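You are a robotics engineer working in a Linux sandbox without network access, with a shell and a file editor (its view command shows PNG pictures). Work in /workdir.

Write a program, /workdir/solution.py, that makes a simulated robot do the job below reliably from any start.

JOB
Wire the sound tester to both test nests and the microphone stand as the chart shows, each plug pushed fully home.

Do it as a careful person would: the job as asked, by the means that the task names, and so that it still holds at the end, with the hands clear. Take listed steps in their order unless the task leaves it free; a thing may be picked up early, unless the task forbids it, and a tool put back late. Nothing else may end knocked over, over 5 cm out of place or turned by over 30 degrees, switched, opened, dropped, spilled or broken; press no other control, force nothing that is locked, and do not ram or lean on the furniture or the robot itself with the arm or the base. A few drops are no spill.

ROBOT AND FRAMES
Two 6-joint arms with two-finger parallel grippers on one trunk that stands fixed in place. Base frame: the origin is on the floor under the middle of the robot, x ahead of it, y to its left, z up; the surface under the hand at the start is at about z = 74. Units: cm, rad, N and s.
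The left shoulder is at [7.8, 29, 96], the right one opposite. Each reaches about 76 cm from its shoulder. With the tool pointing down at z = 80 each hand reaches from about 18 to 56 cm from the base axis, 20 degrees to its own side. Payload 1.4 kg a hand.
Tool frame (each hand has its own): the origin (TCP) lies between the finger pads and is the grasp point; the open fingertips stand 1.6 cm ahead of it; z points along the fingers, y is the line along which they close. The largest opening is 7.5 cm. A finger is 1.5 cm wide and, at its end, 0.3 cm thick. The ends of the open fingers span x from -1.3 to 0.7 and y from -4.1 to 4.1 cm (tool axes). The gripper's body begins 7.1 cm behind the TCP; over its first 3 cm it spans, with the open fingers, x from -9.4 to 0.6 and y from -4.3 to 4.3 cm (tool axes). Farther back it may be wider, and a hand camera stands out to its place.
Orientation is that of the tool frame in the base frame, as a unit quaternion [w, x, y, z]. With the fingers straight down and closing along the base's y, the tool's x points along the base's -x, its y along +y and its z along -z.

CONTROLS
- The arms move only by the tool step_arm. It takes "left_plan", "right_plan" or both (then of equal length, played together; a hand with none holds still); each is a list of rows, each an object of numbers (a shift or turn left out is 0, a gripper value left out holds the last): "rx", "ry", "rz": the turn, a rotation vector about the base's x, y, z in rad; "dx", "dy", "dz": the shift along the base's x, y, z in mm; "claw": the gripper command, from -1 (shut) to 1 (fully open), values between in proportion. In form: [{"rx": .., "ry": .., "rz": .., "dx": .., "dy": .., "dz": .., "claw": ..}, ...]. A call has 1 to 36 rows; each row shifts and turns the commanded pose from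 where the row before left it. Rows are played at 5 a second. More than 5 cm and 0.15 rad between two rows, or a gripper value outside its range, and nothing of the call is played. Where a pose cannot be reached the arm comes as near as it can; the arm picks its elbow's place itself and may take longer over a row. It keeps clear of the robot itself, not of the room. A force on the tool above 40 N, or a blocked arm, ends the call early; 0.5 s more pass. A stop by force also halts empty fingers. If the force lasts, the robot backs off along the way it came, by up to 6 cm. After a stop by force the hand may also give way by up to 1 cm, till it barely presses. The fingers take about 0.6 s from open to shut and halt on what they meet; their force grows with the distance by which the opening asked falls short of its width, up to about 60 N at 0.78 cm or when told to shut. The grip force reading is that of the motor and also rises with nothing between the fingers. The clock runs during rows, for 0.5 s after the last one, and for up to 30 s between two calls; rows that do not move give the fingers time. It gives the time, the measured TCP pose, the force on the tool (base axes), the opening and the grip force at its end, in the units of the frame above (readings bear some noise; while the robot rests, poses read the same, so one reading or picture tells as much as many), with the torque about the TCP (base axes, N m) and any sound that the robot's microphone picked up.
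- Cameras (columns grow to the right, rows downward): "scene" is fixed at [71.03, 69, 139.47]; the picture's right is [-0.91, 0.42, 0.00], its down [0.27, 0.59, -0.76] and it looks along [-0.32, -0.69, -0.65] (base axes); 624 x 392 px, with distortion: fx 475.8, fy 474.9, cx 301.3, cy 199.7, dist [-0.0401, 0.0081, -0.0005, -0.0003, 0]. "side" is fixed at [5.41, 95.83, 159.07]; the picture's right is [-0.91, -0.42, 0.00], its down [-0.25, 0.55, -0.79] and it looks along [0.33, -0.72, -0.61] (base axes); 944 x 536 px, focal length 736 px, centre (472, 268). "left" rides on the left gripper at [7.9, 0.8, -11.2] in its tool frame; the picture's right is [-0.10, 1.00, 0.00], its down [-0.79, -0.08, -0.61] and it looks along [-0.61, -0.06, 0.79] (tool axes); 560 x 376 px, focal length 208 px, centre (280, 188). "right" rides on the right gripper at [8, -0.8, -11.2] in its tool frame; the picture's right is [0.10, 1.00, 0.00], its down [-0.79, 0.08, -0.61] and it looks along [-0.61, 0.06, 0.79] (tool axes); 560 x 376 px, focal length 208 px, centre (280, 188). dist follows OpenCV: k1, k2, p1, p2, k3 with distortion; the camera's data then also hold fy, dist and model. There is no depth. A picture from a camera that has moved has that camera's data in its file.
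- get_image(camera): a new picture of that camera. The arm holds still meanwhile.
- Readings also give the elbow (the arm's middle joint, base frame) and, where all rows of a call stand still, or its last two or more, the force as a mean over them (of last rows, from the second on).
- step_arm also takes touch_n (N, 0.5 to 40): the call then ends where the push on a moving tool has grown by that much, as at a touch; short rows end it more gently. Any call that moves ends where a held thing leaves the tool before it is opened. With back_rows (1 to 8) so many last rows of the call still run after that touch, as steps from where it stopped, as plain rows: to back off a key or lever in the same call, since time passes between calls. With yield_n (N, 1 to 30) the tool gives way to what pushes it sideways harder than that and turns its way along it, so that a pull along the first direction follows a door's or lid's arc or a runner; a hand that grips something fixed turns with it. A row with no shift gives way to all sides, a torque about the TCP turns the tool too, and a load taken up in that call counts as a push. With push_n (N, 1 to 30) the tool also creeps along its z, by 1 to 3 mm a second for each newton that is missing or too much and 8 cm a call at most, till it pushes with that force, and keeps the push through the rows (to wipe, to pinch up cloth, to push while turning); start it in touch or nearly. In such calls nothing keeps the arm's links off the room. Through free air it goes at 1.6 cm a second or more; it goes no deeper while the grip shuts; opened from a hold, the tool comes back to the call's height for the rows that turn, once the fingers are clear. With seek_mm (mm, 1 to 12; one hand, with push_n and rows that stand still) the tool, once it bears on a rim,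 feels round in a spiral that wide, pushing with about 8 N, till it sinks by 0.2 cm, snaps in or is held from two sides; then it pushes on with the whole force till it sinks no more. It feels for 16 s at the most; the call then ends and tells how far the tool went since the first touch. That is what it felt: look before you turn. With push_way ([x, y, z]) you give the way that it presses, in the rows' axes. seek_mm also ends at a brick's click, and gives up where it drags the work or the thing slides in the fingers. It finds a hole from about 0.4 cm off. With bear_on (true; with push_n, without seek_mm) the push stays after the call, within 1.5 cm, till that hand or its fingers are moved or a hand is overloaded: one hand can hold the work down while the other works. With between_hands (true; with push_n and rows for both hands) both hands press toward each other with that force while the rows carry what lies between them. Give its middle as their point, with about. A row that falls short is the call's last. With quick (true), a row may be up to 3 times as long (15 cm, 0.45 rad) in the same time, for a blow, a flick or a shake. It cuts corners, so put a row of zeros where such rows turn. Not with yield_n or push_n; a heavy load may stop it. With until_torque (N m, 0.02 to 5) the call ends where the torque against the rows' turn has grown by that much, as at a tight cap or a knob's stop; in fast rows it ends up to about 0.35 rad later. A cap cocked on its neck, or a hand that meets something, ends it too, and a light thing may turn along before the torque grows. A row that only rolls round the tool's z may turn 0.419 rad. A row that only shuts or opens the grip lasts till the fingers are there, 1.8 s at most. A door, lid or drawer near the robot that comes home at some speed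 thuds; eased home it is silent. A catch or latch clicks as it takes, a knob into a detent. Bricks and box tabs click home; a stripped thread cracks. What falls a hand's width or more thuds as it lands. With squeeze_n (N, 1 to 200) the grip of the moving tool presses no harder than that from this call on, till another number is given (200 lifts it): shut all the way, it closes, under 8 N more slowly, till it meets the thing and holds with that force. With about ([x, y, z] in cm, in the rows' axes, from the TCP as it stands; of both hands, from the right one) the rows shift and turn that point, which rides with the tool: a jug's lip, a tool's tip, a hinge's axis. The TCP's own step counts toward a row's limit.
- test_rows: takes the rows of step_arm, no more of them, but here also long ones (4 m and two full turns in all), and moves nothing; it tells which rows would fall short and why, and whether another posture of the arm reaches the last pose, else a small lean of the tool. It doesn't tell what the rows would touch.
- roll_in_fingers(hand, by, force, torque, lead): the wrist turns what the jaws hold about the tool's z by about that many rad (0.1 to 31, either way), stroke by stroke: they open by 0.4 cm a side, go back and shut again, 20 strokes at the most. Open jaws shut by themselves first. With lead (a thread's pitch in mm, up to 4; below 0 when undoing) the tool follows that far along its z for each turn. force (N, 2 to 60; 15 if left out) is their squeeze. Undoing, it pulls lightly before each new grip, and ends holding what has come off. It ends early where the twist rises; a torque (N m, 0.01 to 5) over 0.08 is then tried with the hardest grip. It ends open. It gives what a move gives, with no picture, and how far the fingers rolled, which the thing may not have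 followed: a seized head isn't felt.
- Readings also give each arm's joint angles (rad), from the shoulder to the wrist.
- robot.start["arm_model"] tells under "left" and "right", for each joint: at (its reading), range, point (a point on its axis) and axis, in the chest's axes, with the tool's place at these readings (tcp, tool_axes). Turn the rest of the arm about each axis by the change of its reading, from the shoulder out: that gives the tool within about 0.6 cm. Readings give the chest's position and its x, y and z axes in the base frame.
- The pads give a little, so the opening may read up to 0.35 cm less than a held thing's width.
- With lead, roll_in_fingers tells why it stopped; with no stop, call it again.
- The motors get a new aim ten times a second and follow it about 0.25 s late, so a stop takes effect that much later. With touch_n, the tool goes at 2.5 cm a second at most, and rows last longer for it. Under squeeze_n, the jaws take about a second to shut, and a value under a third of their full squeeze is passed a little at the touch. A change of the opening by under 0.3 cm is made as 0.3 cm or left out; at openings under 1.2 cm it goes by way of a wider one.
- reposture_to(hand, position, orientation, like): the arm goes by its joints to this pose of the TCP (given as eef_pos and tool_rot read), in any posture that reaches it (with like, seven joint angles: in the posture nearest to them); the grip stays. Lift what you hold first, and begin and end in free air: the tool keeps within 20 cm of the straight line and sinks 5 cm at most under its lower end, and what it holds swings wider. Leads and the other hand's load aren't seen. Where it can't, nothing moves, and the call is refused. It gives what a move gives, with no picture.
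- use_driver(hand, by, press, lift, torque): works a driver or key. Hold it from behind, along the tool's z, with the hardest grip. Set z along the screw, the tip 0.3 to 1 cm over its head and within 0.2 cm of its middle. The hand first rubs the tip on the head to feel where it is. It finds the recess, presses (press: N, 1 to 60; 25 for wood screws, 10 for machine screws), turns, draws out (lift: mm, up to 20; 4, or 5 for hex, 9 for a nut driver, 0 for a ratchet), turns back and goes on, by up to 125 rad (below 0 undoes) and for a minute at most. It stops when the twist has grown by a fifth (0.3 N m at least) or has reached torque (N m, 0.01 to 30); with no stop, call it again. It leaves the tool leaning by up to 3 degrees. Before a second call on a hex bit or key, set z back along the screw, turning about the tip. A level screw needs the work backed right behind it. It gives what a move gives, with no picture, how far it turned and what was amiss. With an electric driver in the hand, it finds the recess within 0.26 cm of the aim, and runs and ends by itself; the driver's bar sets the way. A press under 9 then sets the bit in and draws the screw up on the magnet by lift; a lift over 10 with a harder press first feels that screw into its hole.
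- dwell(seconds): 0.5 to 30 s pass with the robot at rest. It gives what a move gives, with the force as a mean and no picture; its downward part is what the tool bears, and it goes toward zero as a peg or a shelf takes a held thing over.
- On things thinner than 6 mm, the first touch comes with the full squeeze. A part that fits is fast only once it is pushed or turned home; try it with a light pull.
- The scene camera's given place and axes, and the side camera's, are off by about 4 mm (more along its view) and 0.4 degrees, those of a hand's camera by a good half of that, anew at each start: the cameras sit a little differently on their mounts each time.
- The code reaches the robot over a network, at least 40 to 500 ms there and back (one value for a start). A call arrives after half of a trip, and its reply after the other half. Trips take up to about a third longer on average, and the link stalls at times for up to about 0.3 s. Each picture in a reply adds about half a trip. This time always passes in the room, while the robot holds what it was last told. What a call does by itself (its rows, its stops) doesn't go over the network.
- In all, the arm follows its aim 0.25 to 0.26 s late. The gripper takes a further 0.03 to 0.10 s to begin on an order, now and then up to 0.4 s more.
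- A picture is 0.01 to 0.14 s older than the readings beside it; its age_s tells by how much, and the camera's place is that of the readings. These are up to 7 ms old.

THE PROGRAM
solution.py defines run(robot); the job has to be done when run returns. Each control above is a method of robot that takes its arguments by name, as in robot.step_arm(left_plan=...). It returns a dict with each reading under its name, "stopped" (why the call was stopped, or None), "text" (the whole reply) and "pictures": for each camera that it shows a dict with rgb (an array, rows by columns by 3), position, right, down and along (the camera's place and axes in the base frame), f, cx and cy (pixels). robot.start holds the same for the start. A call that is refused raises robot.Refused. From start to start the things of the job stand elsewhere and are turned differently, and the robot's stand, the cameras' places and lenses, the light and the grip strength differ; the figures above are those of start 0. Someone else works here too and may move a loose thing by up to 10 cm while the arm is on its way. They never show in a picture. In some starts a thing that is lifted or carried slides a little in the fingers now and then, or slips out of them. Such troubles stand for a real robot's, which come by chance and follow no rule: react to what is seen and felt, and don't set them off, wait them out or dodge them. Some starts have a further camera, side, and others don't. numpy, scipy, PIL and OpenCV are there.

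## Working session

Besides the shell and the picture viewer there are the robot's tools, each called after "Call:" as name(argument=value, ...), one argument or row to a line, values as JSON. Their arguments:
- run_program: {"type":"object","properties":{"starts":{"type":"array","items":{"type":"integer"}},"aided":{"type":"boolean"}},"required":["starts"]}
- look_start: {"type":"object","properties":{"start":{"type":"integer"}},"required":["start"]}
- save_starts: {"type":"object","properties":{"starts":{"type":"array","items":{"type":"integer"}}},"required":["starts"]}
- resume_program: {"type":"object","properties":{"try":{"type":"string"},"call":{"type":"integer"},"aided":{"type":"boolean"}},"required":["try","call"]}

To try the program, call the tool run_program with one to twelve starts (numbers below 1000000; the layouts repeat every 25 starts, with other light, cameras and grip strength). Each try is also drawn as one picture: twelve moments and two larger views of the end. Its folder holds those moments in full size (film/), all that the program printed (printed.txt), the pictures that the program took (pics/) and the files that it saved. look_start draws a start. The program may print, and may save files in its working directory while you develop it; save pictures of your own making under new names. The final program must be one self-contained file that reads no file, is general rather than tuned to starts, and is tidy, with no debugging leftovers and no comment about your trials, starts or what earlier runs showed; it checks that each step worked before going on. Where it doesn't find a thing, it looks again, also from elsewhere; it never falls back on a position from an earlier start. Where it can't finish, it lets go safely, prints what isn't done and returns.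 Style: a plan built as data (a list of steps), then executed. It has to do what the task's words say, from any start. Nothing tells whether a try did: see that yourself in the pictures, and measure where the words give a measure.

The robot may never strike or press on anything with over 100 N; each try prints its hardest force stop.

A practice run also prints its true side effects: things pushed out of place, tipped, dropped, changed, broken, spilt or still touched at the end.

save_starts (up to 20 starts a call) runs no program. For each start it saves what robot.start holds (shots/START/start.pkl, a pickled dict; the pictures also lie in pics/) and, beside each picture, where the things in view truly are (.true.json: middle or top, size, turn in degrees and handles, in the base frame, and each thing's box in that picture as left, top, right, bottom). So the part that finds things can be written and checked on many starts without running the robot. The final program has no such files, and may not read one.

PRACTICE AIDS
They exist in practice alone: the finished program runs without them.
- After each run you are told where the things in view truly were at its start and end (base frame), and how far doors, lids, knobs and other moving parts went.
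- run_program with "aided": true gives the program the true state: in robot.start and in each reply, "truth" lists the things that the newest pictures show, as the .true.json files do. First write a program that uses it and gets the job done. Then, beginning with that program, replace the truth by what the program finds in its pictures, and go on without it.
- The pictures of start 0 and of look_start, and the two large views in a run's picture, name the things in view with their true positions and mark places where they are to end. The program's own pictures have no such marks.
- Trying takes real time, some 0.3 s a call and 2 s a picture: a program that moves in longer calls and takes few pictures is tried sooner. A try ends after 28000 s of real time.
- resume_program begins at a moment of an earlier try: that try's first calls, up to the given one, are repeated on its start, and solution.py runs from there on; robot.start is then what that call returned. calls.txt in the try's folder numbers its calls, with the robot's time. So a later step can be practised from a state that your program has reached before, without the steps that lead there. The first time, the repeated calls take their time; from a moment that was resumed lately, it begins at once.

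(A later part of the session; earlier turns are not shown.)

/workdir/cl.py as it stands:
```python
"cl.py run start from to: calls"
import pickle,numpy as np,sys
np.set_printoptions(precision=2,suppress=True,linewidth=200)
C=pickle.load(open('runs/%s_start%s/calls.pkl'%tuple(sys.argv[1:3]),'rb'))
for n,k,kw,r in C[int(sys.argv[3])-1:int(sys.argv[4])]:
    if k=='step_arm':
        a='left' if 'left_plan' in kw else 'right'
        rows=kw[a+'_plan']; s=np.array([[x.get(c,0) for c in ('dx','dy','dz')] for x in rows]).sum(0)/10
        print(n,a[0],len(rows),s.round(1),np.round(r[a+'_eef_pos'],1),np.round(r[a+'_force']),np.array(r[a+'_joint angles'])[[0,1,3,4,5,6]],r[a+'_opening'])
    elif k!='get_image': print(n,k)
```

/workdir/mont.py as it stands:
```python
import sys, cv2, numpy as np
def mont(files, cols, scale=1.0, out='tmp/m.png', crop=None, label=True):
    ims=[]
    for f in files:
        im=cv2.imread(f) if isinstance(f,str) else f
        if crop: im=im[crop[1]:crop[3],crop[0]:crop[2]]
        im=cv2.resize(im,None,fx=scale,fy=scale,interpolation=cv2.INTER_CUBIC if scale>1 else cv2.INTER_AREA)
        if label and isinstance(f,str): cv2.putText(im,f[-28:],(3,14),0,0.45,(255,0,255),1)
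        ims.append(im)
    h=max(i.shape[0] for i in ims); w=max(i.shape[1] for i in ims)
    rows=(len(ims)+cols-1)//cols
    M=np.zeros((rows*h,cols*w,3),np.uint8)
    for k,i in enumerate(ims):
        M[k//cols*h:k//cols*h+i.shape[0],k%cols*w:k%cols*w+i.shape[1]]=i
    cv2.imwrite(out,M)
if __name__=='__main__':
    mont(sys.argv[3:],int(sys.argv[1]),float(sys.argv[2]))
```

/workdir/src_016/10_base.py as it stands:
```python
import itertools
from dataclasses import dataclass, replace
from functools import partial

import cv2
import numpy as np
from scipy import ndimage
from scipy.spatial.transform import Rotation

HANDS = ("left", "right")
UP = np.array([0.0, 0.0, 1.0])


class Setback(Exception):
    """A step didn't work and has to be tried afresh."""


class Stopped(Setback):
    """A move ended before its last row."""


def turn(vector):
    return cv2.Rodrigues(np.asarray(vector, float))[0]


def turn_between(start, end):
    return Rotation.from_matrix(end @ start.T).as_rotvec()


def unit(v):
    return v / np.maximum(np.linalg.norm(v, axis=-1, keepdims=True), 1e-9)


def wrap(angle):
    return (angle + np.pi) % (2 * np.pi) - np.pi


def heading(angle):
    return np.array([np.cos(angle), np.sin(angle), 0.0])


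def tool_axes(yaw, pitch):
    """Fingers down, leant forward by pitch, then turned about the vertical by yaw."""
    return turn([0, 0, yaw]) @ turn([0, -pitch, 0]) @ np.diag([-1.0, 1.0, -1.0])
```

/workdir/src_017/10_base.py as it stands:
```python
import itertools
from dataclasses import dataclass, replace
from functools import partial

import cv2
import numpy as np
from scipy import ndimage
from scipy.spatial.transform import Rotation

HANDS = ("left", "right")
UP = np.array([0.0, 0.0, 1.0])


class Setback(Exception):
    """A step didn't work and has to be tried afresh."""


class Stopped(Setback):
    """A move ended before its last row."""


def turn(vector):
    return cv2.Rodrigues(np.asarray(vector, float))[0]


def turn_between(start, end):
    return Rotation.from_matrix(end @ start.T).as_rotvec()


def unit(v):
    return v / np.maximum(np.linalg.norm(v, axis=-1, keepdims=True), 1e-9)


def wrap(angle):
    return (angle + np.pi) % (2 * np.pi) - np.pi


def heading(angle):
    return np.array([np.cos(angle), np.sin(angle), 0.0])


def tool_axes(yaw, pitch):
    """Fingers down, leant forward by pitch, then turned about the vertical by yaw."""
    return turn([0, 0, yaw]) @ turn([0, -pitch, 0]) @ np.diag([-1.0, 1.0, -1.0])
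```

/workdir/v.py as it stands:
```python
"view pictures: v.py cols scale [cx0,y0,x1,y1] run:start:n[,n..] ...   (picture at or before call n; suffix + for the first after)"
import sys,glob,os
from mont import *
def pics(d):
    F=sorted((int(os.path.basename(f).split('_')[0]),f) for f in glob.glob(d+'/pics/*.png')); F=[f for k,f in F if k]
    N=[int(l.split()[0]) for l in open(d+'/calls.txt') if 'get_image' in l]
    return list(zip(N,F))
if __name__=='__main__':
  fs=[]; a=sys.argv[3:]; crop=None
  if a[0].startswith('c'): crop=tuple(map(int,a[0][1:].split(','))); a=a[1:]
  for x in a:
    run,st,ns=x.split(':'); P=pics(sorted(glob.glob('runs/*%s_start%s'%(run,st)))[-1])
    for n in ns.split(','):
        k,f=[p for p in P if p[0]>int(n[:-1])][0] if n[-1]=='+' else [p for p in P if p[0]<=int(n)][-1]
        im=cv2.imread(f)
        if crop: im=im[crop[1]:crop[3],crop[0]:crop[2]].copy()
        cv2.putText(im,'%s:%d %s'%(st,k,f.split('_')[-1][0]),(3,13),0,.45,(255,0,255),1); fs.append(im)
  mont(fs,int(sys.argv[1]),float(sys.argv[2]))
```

```bash
cd /workdir && python3 cl.py 019 117 588 598; python3 cl.py 019 117 618 640; ls runs/019_start116/film; sed -n '161p;170p;183p' runs/019_start116/calls.txt; python3 v.py 3 1 019:116:143,152,158 019:117:603,606,617
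```

```text
588 l 5 [ 0.5 -1.   2.8] [47.6  5.4 81.7] [ -5.   3. -13.] [ 0.51  0.56  2.28 -0.79  1.5   0.01] 1.08
589 l 5 [0.9 0.  3. ] [47.7  5.5 81.9] [ -6.   2. -15.] [ 0.51  0.56  2.27 -0.78  1.5   0.01] 1.08
590 l 16 [ 0.4 -0.5  3.2] [52.7  3.9 93.1] [-2.  2. -3.] [ 0.5   0.45  2.2  -0.92  1.54  0.  ] 1.08
591 l 16 [ -7.2   3.5 -13.5] [46.7  5.6 84.8] [ 4. -1. -2.] [ 0.52  0.42  2.27 -0.61  1.5   0.01] 1.08
592 l 6 [ 0.8 -0.   2.8] [46.4  5.8 86.4] [ 0.  1. -3.] [ 0.51  0.36  2.25 -0.49  1.5   0.01] 1.08
593 l 9 [-11.5   0.2  -2.3] [36.9  6.5 85.9] [ 7.  1. -2.] [ 0.7   0.13  2.62 -0.65  1.72  0.1 ] 1.08
594 l 23 [-12.3   3.1  -7.6] [33.6  7.3 80.2] [13.  4.  7.] [0.64 0.36 2.17 0.28 1.68 0.98] 1.08
595 l 5 [-3.9  0.9 -1.5] [33.6  6.9 78.8] [19.  6. 10.] [0.66 0.41 2.18 0.23 1.7  0.96] 1.08
596 l 4 [0. 0. 0.] [19.6  9.4 76.7] [-1.  1.  1.] [0.74 0.46 2.27 0.52 1.42 0.96] 2.38
597 l 8 [ 1.5 -0.4  7.9] [17.8  9.9 77.2] [ 1. -1. -1.] [0.76 0.46 2.27 0.59 1.4  0.96] 2.38
598 l 4 [0. 0. 0.] [17.5 10.1 77.4] [ 1.  1. -1.] [0.76 0.46 2.27 0.61 1.39 0.96] 2.38
618 l 20 [  6.1 -18.8  -6.7] [17.2  7.6 76.3] [ 9. 10. 23.] [0.86 0.69 1.99 0.84 1.43 1.02] 2.26
620 r 10 [-7.4 -4.2  4.9] [ 29.4 -39.4  97.8] [ 4. -0.  1.] [-0.37  0.08  1.74  1.31  1.57 -0.11] 2.38
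621 l 20 [  0.6 -17.9   0.8] [17.2  7.6 76.3] [ 7. 10. 23.] [0.86 0.69 1.99 0.85 1.43 1.02] 2.26
623 r 7 [-1.1 -0.2  0.2] [ 28.7 -39.7  98. ] [ 4. -0.  2.] [-0.39  0.09  1.74  1.33  1.57 -0.1 ] 2.38
624 l 24 [  2.3  10.4 -12.6] [17.2  7.6 76.3] [ 9. 10. 24.] [0.86 0.69 1.99 0.85 1.43 1.02] 2.26
626 l 4 [0. 0. 0.] [17.2  7.6 76.3] [ 8.  9. 23.] [0.86 0.69 1.99 0.85 1.43 1.02] 2.26
627 l 14 [-20.3   2.    2.9] [17.2  7.6 76.3] [ 9.  9. 22.] [0.86 0.69 1.99 0.85 1.43 1.02] 2.26
628 reposture_to
629 reposture_to
630 l 13 [14.9  9.4 19.1] [31.9 17.2 94.6] [-0.  0. -3.] [0.37 0.3  1.63 1.3  1.54 0.5 ] 2.38
632 l 6 [  3.6   1.8 -10.3] [36.  18.7 85.9] [0. 0. 1.] [0.28 0.5  1.71 1.01 1.49 0.32] 2.38
634 l 11 [ -1.1 -21.    0.7] [34.8 -1.9 86.3] [-5.  3. -1.] [0.72 0.89 1.04 1.27 1.45 0.73] 2.38
636 r 6 [-8.   3.5  0.3] [ 21.4 -36.2  98.4] [3. 0. 2.] [-0.36 -0.2   2.    1.39  1.57 -0.09] 2.38
637 l 10 [ 5.9 11.  -3.9] [40.4  8.5 82.7] [-0. -0.  2.] [0.54 0.54 1.74 0.62 1.7  0.71] 2.38
639 l 4 [0. 0. 0.] [40.5  8.5 82.8] [ 0. -1.  1.] [0.54 0.54 1.74 0.62 1.7  0.71] 2.38
640 l 3 [ 0.1 -0.5  0.8] [40.4  8.4 82.8] [-1.  1. -0.] [0.55 0.54 1.74 0.62 1.7  0.71] 2.38
00_0s.png
01_44s.png
02_80s.png
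03_124s.png
04_184s.png
05_261s.png
06_362s.png
07_510s.png
08_703s.png
09_824s.png
10_963s.png
11_1026s.png
161 302.6 s step_arm
170 315.7 s reposture_to
183 336.2 s step_arm
```

View /workdir/tmp/m.png

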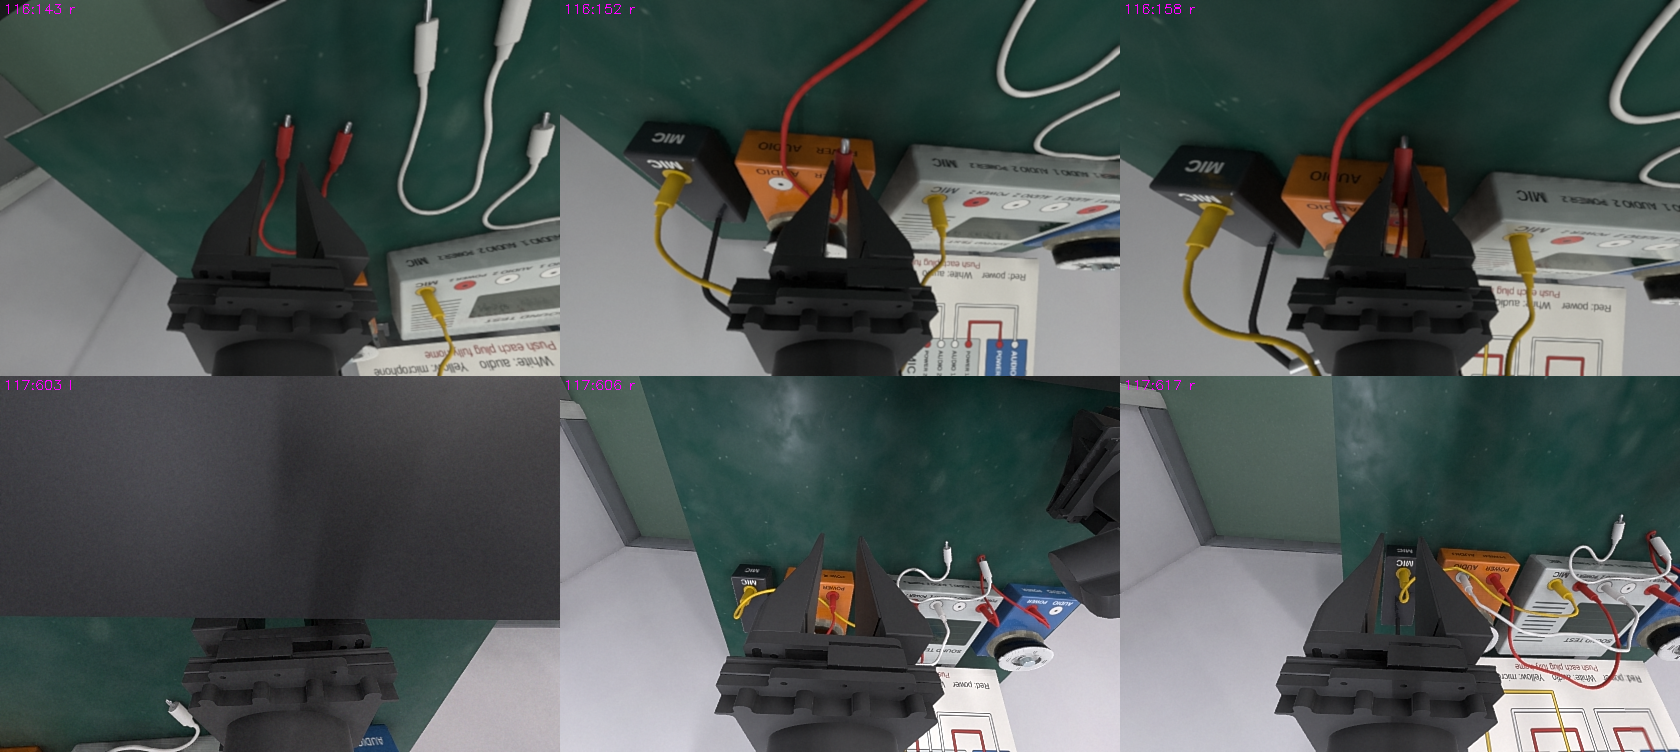

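```bash
cd /workdir && grep -n "after\|F 6" runs/019_start117/out.txt | sed -n '13,24p' | grep -o "after #[0-9]*\|F 6.*#[0-9]*" | tr '\n' ' '; python3 v.py 3 1.9 c140,70,420,270 019:117:358,360,372,497,499,512,567,569,575
```

```text
after #307 F 6 q0.71 seen [ 0.09 -0.04 -0.43] #318 after #357 F 6 q0.66 seen [ 0.22 -0.12 -0.  ] #371 F 6 q0.64 seen [-0.05 -0.01 -0.4 ] #382 after #439 F 6 q0.67 seen [ 0.04 -0.01 -0.38] #457 after #494 F 6 q0.69 seen [ 0.01  0.12 -0.04] #501 F 6 q0.67 seen [-0.26 -0.02 -0.47] #508 after #564 F 6 q0.71 seen [ 0.16 -0.01 -0.41] #575 
```

View /workdir/tmp/m.png

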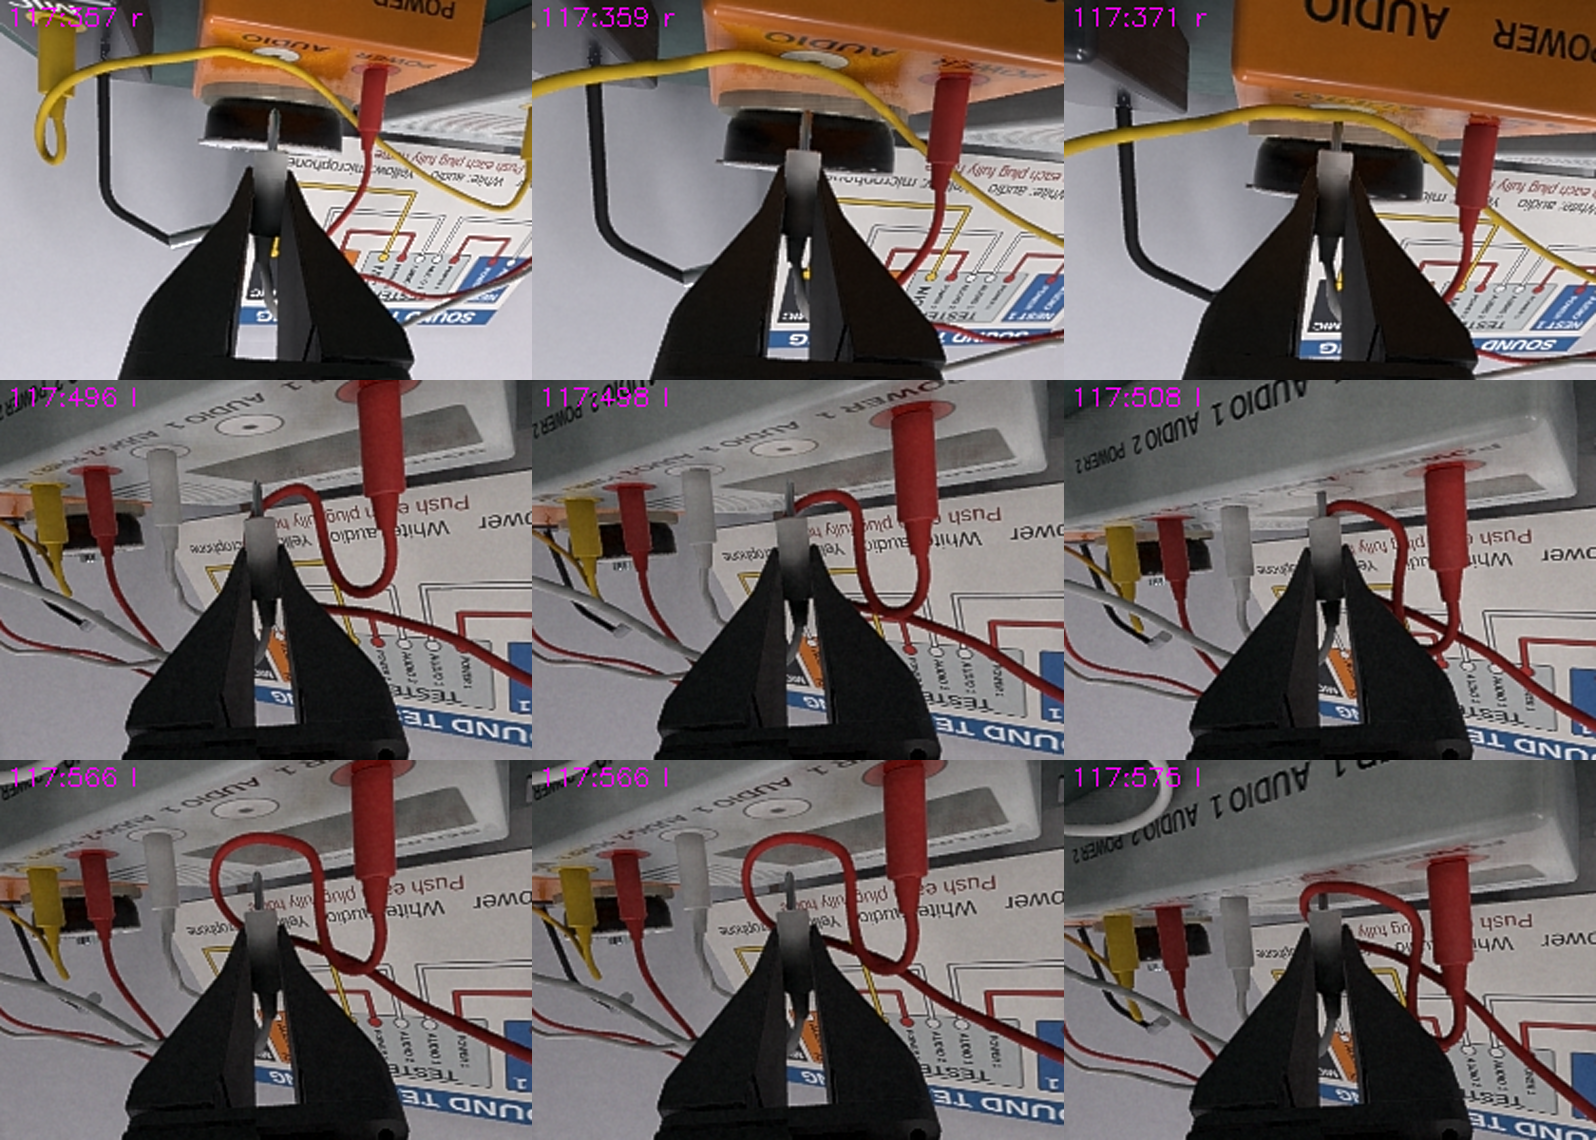

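```bash
cd /workdir && for a in "102 599" "102 1161" "102 1287" "112 260" "112 1066" "112 1201" "113 332" "113 446" "113 726"; do set -- $a; awk "/roll .*#$2 /,/^==/" runs/019_start$1/out.txt | grep "before\|pressed" | head -2 | cut -c1-150 | sed "s/^/$1/"; done > tmp/l.txt; cat tmp/l.txt; python3 v.py 6 1.25 c175,100,385,300 $(awk '{print "019:"$1":"substr($3,2)}' tmp/l.txt)
```

```text
102     before #609 q0.78 w beta 17.5 (13.7) mid [-0.17  0.78] ([-0.1   0.88]) op 1.07 edge [-1.89  3.75] F [ 4. -1. -1.] gap -0.00
102     pressed #617 q0.73 w beta 18.2 (17.2) mid [-0.12  0.81] ([-0.1   0.84]) op 1.16 edge [-1.87  1.04] F [  6.  -2. -12.] gap 0.62
102     before #1171 q0.80 w beta 15.9 (18.4) mid [0.16 1.25] ([0.22 1.26]) op 1.07 edge [-2.04  3.71] F [ 5. -0. -2.] gap -0.00
102     pressed #1179 q0.75 w beta 16.5 (20.6) mid [0.22 1.25] ([0.22 1.12]) op 1.16 edge [-2.11  0.9 ] F [  6.  -1. -11.] gap 0.71
102     before #1297 q0.78 w beta -0.0 (1.1) mid [-0.03  0.98] ([-0.24  0.98]) op 1.07 edge [-2.24  3.71] F [ 5. -1. -1.] gap -0.00
102     pressed #1305 q0.76 w beta 11.9 (16.1) mid [-0.09  1.01] ([-0.24  0.84]) op 1.16 edge [-2.13  0.87] F [  5.  -2. -12.] gap 0.70
112     before #274 q0.76 r beta 11.8 (8.3) mid [-0.42  0.73] ([0.14 0.8 ]) op 1.07 edge [-1.53  4.09] F [ 4. -3. -1.] gap 0.00
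112     pressed #279 q0.75 r beta 11.4 (16.9) mid [-0.45  0.68] ([0.14 0.76]) op 1.16 edge [-2.12  0.77] F [  5.  -2. -11.] gap 0.63
112     before #1080 q0.68 r beta 16.6 (16.8) mid [-0.31  1.08] ([-0.3   1.11]) op 1.08 edge [-2.02  4.11] F [ 4. -3. -3.] gap 0.00
112     pressed #1086 q0.70 r beta 24.3 (23.7) mid [-0.28  1.03] ([-0.3   1.01]) op 1.16 edge [-2.17  0.56] F [  6.  -4. -11.] gap 0.53
112     before #1212 q0.69 r beta 0.1 (-0.2) mid [0.04 0.94] ([0.03 1.01]) op 1.08 edge [-1.51  4.05] F [ 5.  5. -2.] gap 0.00
112     pressed #1220 q0.63 r beta 18.1 (23.3) mid [0.08 0.93] ([0.03 0.86]) op 1.16 edge [-1.87  0.64] F [  6.   5. -10.] gap 0.35
113     before #345 q0.79 r beta 1.0 (-1.0) mid [0.22 0.88] ([0.09 1.04]) op 1.06 edge [-1.98  3.72] F [ 3.  1. -1.] gap 0.00
113     pressed #350 q0.80 r beta 9.0 (18.1) mid [0.18 0.97] ([0.09 0.87]) op 1.16 edge [-1.85  1.  ] F [  4.   2. -16.] gap 0.58
113     before #455 q0.75 w beta -0.3 (-1.0) mid [0.29 1.29] ([-0.2   1.41]) op 1.06 edge [-2.17  3.95] F [ 3.  2. -2.] gap -0.00
113     pressed #463 q0.71 w beta 19.2 (21.1) mid [0.26 1.35] ([-0.2   1.12]) op 1.16 edge [-2.01  0.9 ] F [  5.   2. -13.] gap 0.63
113     before #736 q0.81 w beta -0.4 (2.9) mid [-0.01  0.92] ([-0.07  0.95]) op 1.06 edge [-2.14  3.52] F [ 4.  1. -1.] gap -0.00
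113     pressed #740 q0.79 w beta 23.7 (26.4) mid [-0.   0.8] ([-0.07  0.83]) op 1.16 edge [-2.35  0.06] F [ 3. -0. -7.] gap 0.33
```

View /workdir/tmp/m.png

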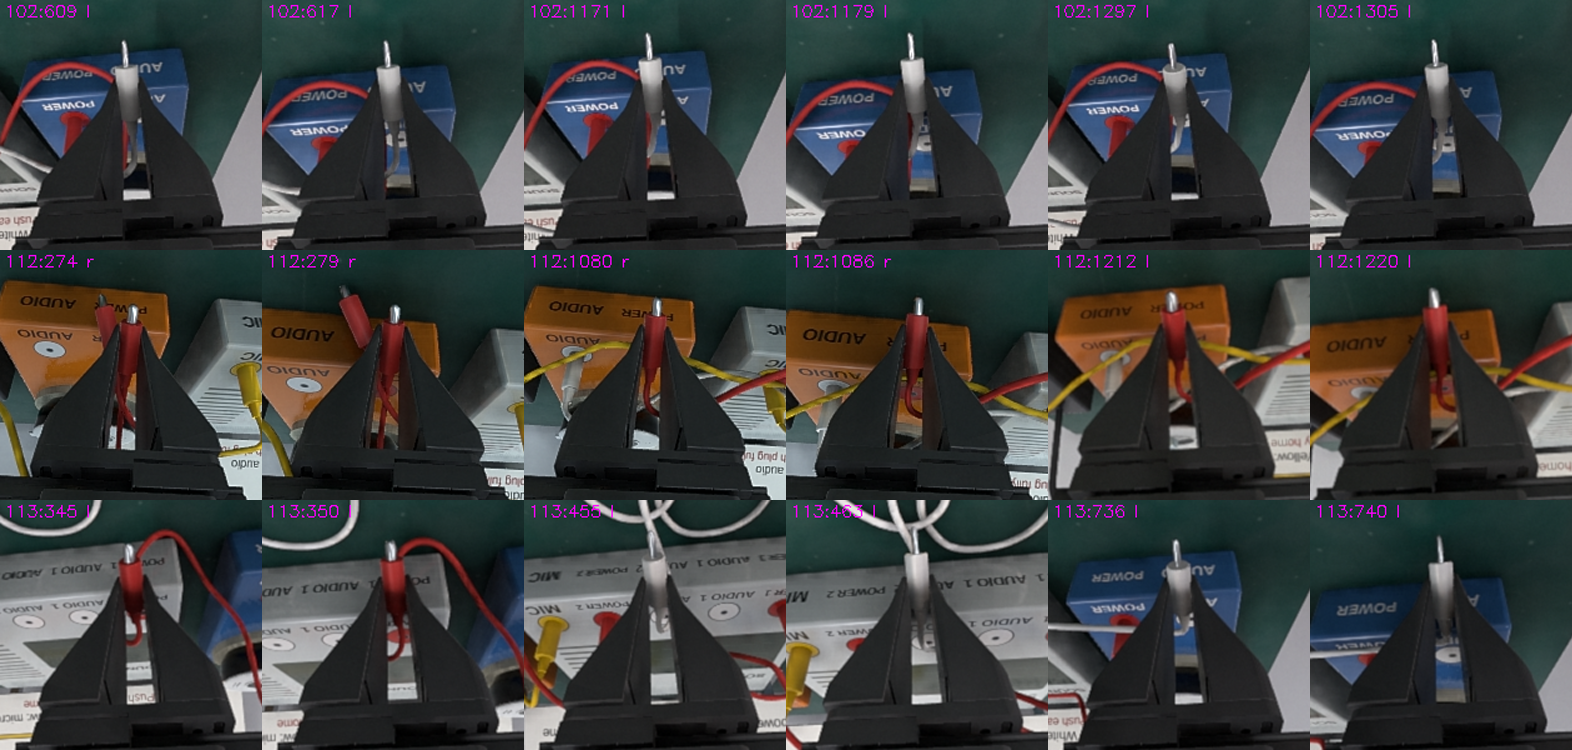

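```bash
cd /workdir && python3 a34.py 019 | grep -v "^1[0-9][0-9]:" | head -40; python3 - <<'E' | tail -32
import sys,importlib,numpy as np
A=[]
for run in ('015','016','017','019'):
    sys.argv=['',run]; import a31; importlib.reload(a31)
    A+=[[r['b'],r['b0'],r['em0'][1],r['E'][1],r['g']] for r in a31.PIV if abs(r['em0'][1]-r['m0'][1])<.6 and r['b0']<22]
b,b0,z,Ez,g=np.array(A).T
e=b-(19.5+9.6*z-5*Ez+.12*np.maximum(b0,0))
print('----')
for lo,hi in ((-1,.05),(.05,.12),(.12,.2),(.2,.27),(.27,.36),(.36,.5),(.5,1)):
  for l2,h2 in ((-2,-.3),(-.3,.3),(.3,2)):
    s=(g>lo)&(g<=hi)&(Ez>l2)&(Ez<=h2)
    if s.any(): print('gap',lo,hi,'Ez',l2,h2,s.sum(),'beta %.1f+-%.1f res %.1f+-%.1f'%(b[s].mean(),b[s].std(),e[s].mean(),e[s].std()))
E
```

```text
19.0 0 100 beta 30.1+-2.8 Ez -0.30+-0.18 mz 0.86 z 0.97
19.0 1 23 beta 29.9+-2.3 Ez -0.43+-0.17 mz 0.66 z 0.85
-1 -0.5 19 32.7+-2.5 [29. 30. 30. 30.]
-0.5 -0.3 53 30.7+-2.4 [24. 27. 27. 27.]
-0.3 -0.1 38 29.3+-2.6 [23. 25. 25. 25.]
-0.1 0.1 11 29.8+-1.5 [27. 28. 29. 29.]
0.1 0.3 1 27.4+-0.0 [27.]
0.3 0.5 1 22.4+-0.0 [22.]
[28.56  1.62] sd 2.68 max 7.9
[24.18  4.38 -5.44] sd 2.51 max 7.2
[24.5   4.07 -5.62 -0.47] sd 2.51 max 7.1
[25.53  3.53 -5.88 -1.25 -5.81 -0.04] sd 2.47 max 7.1
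b0 -30 -10 0 3 res 0.2+-1.7 z 1.19 beta 32.4  mz-fit 0.02
b0 -30 -10 1 3 res 0.9+-2.2 z 1.02 beta 32.3  mz-fit 0.01
b0 -10 -3 0 1 res -3.8+-0.0 z 1.44 beta 29.3  mz-fit 0.05
b0 -10 -3 1 1 res 1.8+-0.0 z 0.79 beta 32.1  mz-fit -0.05
b0 -3 3 0 72 res -0.2+-2.5 z 0.98 beta 30.1  mz-fit 0.06
b0 -3 3 1 16 res -0.3+-2.0 z 0.84 beta 29.4  mz-fit 0.03
b0 3 10 0 8 res -0.8+-3.9 z 0.96 beta 29.7  mz-fit 0.04
b0 3 10 1 3 res 0.7+-2.5 z 0.79 beta 30.0  mz-fit -0.04
b0 10 16 0 8 res 0.5+-2.7 z 0.78 beta 29.3  mz-fit 0.05
b0 16 22 0 7 res 1.0+-3.3 z 0.96 beta 32.0  mz-fit -0.04
b0 22 40 0 1 res -4.3+-0.0 z 1.01 beta 26.6  mz-fit 0.02
19.0 0 res -0.2+-2.7
19.0 1 res 0.1+-2.1
mz [ 0.28  0.61 -0.14 -0.2 ] 0.10718243894555479
----
gap -1 0.05 Ez -2 -0.3 97 beta 30.7+-2.2 res -0.1+-2.1
gap -1 0.05 Ez -0.3 0.3 136 beta 29.3+-3.1 res 0.1+-2.5
gap -1 0.05 Ez 0.3 2 7 beta 25.5+-5.2 res -1.0+-5.0
gap 0.05 0.12 Ez -2 -0.3 45 beta 30.9+-2.4 res -0.4+-2.4
gap 0.05 0.12 Ez -0.3 0.3 64 beta 29.5+-2.3 res -0.1+-2.0
gap 0.05 0.12 Ez 0.3 2 3 beta 19.0+-6.3 res -5.8+-5.3
gap 0.12 0.2 Ez -2 -0.3 29 beta 30.5+-3.2 res -0.7+-3.1
gap 0.12 0.2 Ez -0.3 0.3 39 beta 29.3+-2.9 res -1.0+-2.7
gap 0.12 0.2 Ez 0.3 2 6 beta 23.0+-3.4 res -3.5+-2.4
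gap 0.2 0.27 Ez -2 -0.3 8 beta 30.3+-3.7 res -2.3+-2.3
gap 0.2 0.27 Ez -0.3 0.3 8 beta 26.3+-4.8 res -4.0+-3.2
gap 0.2 0.27 Ez 0.3 2 5 beta 21.5+-2.8 res -5.2+-1.5
gap 0.27 0.36 Ez -2 -0.3 16 beta 28.1+-3.4 res -2.8+-3.7
gap 0.27 0.36 Ez -0.3 0.3 6 beta 26.4+-4.6 res -5.0+-4.2
gap 0.27 0.36 Ez 0.3 2 12 beta 21.6+-3.2 res -5.2+-2.2
gap 0.36 0.5 Ez -2 -0.3 27 beta 27.0+-2.9 res -4.8+-2.8
gap 0.36 0.5 Ez -0.3 0.3 32 beta 21.6+-3.6 res -7.7+-3.3
gap 0.36 0.5 Ez 0.3 2 8 beta 15.2+-4.0 res -11.0+-3.8
gap 0.5 1 Ez -2 -0.3 23 beta 26.0+-2.7 res -6.2+-2.7
gap 0.5 1 Ez -0.3 0.3 48 beta 19.7+-3.0 res -9.5+-2.3
gap 0.5 1 Ez 0.3 2 128 beta 16.0+-4.7 res -10.2+-3.4
```

```bash
cd /workdir && cp -r src src_019 && wc -l src/* && cat mk.sh && cat src/10_base.py src/50_motion.py
```

```text
   47 src/10_base.py
   91 src/20_view.py
  202 src/30_station.py
  206 src/35_plugs.py
   99 src/37_leads.py
  176 src/40_arm.py
  123 src/50_motion.py
   63 src/55_grips.py
  258 src/58_insertion.py
  352 src/60_job.py
 1617 total
#!/bin/bash
# mk.sh [d]  -> solution.py (d: with the logging lines)
cd /workdir
if [ -n "$1" ]; then cat src/*.py exp/dbg.py > solution.py; else cat src/*.py | grep -v '#D$' > solution.py; fi
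python3 -m py_compile solution.py && wc -l solution.py
import itertools
import re
from dataclasses import dataclass, replace
from functools import partial

import cv2
import numpy as np
from scipy import ndimage
from scipy.spatial.transform import Rotation

HANDS = ("left", "right")
UP = np.array([0.0, 0.0, 1.0])


class Setback(Exception):
    """A step didn't work and has to be tried afresh."""


class Stopped(Setback):
    """A move ended before its last row."""


def turn(vector):
    return cv2.Rodrigues(np.asarray(vector, float))[0]


def turn_between(start, end):
    return Rotation.from_matrix(end @ start.T).as_rotvec()


def unit(v):
    return v / np.maximum(np.linalg.norm(v, axis=-1, keepdims=True), 1e-9)


def wrap(angle):
    return (angle + np.pi) % (2 * np.pi) - np.pi


def heading(angle):
    return np.array([np.cos(angle), np.sin(angle), 0.0])


def tool_axes(yaw, pitch):
    """Fingers down, leant forward by pitch, then turned about the vertical by yaw."""
    return turn([0, 0, yaw]) @ turn([0, -pitch, 0]) @ np.diag([-1.0, 1.0, -1.0])




# ---------------------------------------------------------------- motion

OPEN = 2.4  # cm between the fingers on their way to a plug
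STIFFNESS = np.array([80.0, 80, 80, 10, 10, 10]) * 100  # N cm per rad
PLAY = np.array([8.0, 15, 14, 15, 11, 11]) / 1000  # rad by which friction keeps a joint behind its command


def claw(opening):
    return float(np.clip(opening / 3.75 - 1, -1, 1))


def glide(arm, start, end, speed):
    """Poses from start to end, one for each row, easing in and out. Wide turns go the way that the joints can."""
    shift, spin = end[0] - start[0], turn_between(start[1], end[1])
    first, last = (arm.solve(*pose, arm.zero)[0] for pose in (start, end))
    wide = np.linalg.norm(spin) > 1.2
    angle = max(np.linalg.norm(spin), wide * np.abs(last - first).max())
    count = int(np.ceil(1.3 * max(np.linalg.norm(shift) / speed, angle / min(0.05 * speed, 0.13), 0.1)))
    shares = [t - 0.3 * np.sin(2 * np.pi * t) / (2 * np.pi) for t in np.arange(1, count + 1) / count]
    return [(start[0] + s * shift, arm.truly(first + s * (last - first))[1] if wide else turn(s * spin) @ start[1])
            for s in shares]


class Rig:
    """Moves the arms in the station's frame, making up for their softness and friction."""

    def __init__(self, robot):
        self.robot = robot
        self.arms = [Arm(name, robot.start) for name in HANDS]
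        self.heard = set()  # a plug snaps as it goes home, and pops as it comes out

    def listen(self, reply):
        self.heard |= {sound for sound in ("snap", "pop") if re.search("heard:.*" + sound, reply["text"])}

    def take(self, reply):
        self.listen(reply)
        for arm in self.arms:
            arm.take_reading(reply)

    def send(self, arm, rows, **options):
        for first in range(0, len(rows), 36):
            reply = self.robot.step_arm(**{arm.name + "_plan": rows[first:first + 36]}, **options)
            self.take(reply)
            if reply["stopped"]:
                arm.command = arm.as_read(arm.q)[:2]
                raise Stopped(reply["stopped"])

    def grip(self, arm, opening, squeeze=200):
        self.send(arm, [{"claw": claw(opening)}] + [{"dx": 0.0}] * 3, squeeze_n=squeeze)

    def take_hold(self, arm, held):
        self.grip(arm, 0)
        log('    shut %.2f' % arm.opening)  #D
        arm.held = held
        arm.check_hold()

    def let_go(self, arm):
        arm.held = None
        self.grip(arm, OPEN)

    def play(self, arm, angles, opening=None):
        """Command these joint angles, one set a row, then let the arm settle."""
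        rows = []
        for q in angles:
            p, R, _ = arm.as_read(np.clip(q, *arm.limits.T))
            shift, spin = p - arm.command[0], turn_between(arm.command[1], R)
            count = int(max(np.linalg.norm(shift) / 4.9, np.linalg.norm(spin) / 0.148)) + 1
            rows += [dict(zip(("dx", "dy", "dz", "rx", "ry", "rz"), (np.r_[10 * shift, spin] / count).tolist()))] * count
            arm.command = p, R
        if opening is not None:
            rows[0] = dict(rows[0], claw=claw(opening))
        self.send(arm, rows + [{"dx": 0.0}] * 2)

    def lead(self, arm, poses):
        """Commands that take the arm through the poses, the last aim, and which way each joint ends up going."""
        q, anchor, way, angles = arm.q, arm.q, np.zeros(6), []
        for p, R in poses:
            q = arm.solve(p, R, q)[0]
            moved = np.abs(q - anchor) > 0.002
            way, anchor = np.where(moved, np.sign(q - anchor), way), np.where(moved, q, anchor)
            angles.append(q + arm.sag + way * PLAY)
        return angles, q, way

    def move(self, arm, *waypoints, speed=3.5, opening=None, within=None, free=True):
        """Go through the waypoints; with within, correct the last till it is met to so many cm."""
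        for _ in range(5):
            stops = (arm.pose,) + waypoints
            poses = [pose for start, end in zip(stops, stops[1:]) for pose in glide(arm, start, end, speed)]
            angles, aim, way = self.lead(arm, poses)
            self.play(arm, angles, opening)
            if free:
                arm.sag = np.clip(arm.sag + 0.7 * (aim - arm.q) * np.abs(way), -0.08, 0.08)
            miss = np.linalg.norm(arm.pose[0] - waypoints[-1][0])
            if within is None or miss < within:
                break
            waypoints, opening = waypoints[-1:], None
        return miss

    def press(self, arm, poses, forces, point=np.zeros(3), way=-UP):
        """Go through the poses, one a row, pushing this way at a point of the tool with these forces."""
        angles = self.lead(arm, poses)[0]
        _, R, J = arm.truly(arm.q)
        give = J.T @ np.r_[way, np.cross(R @ point, way)] / STIFFNESS
        self.play(arm, [q + force * give for q, force in zip(angles, forces)])

    def settle(self, arm):
        """Make the arm's command the pose at which it stands."""
        p, R, _ = arm.as_read(arm.q)
        x, y, z, w = Rotation.from_matrix(R).as_quat().tolist()
        self.take(self.robot.reposture_to(hand=arm.name, position=p.tolist(), orientation=[w, x, y, z]))
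        arm.command = p, R

    def picture(self, camera):
        reply = self.robot.get_image(camera=camera)
        self.listen(reply)
        return reply["pictures"][camera]

    def look(self, arm, loaded=False):
        view = arm.own_view(self.picture(arm.name))
        view.quality = arm.locate(view, loaded)
        return view
```

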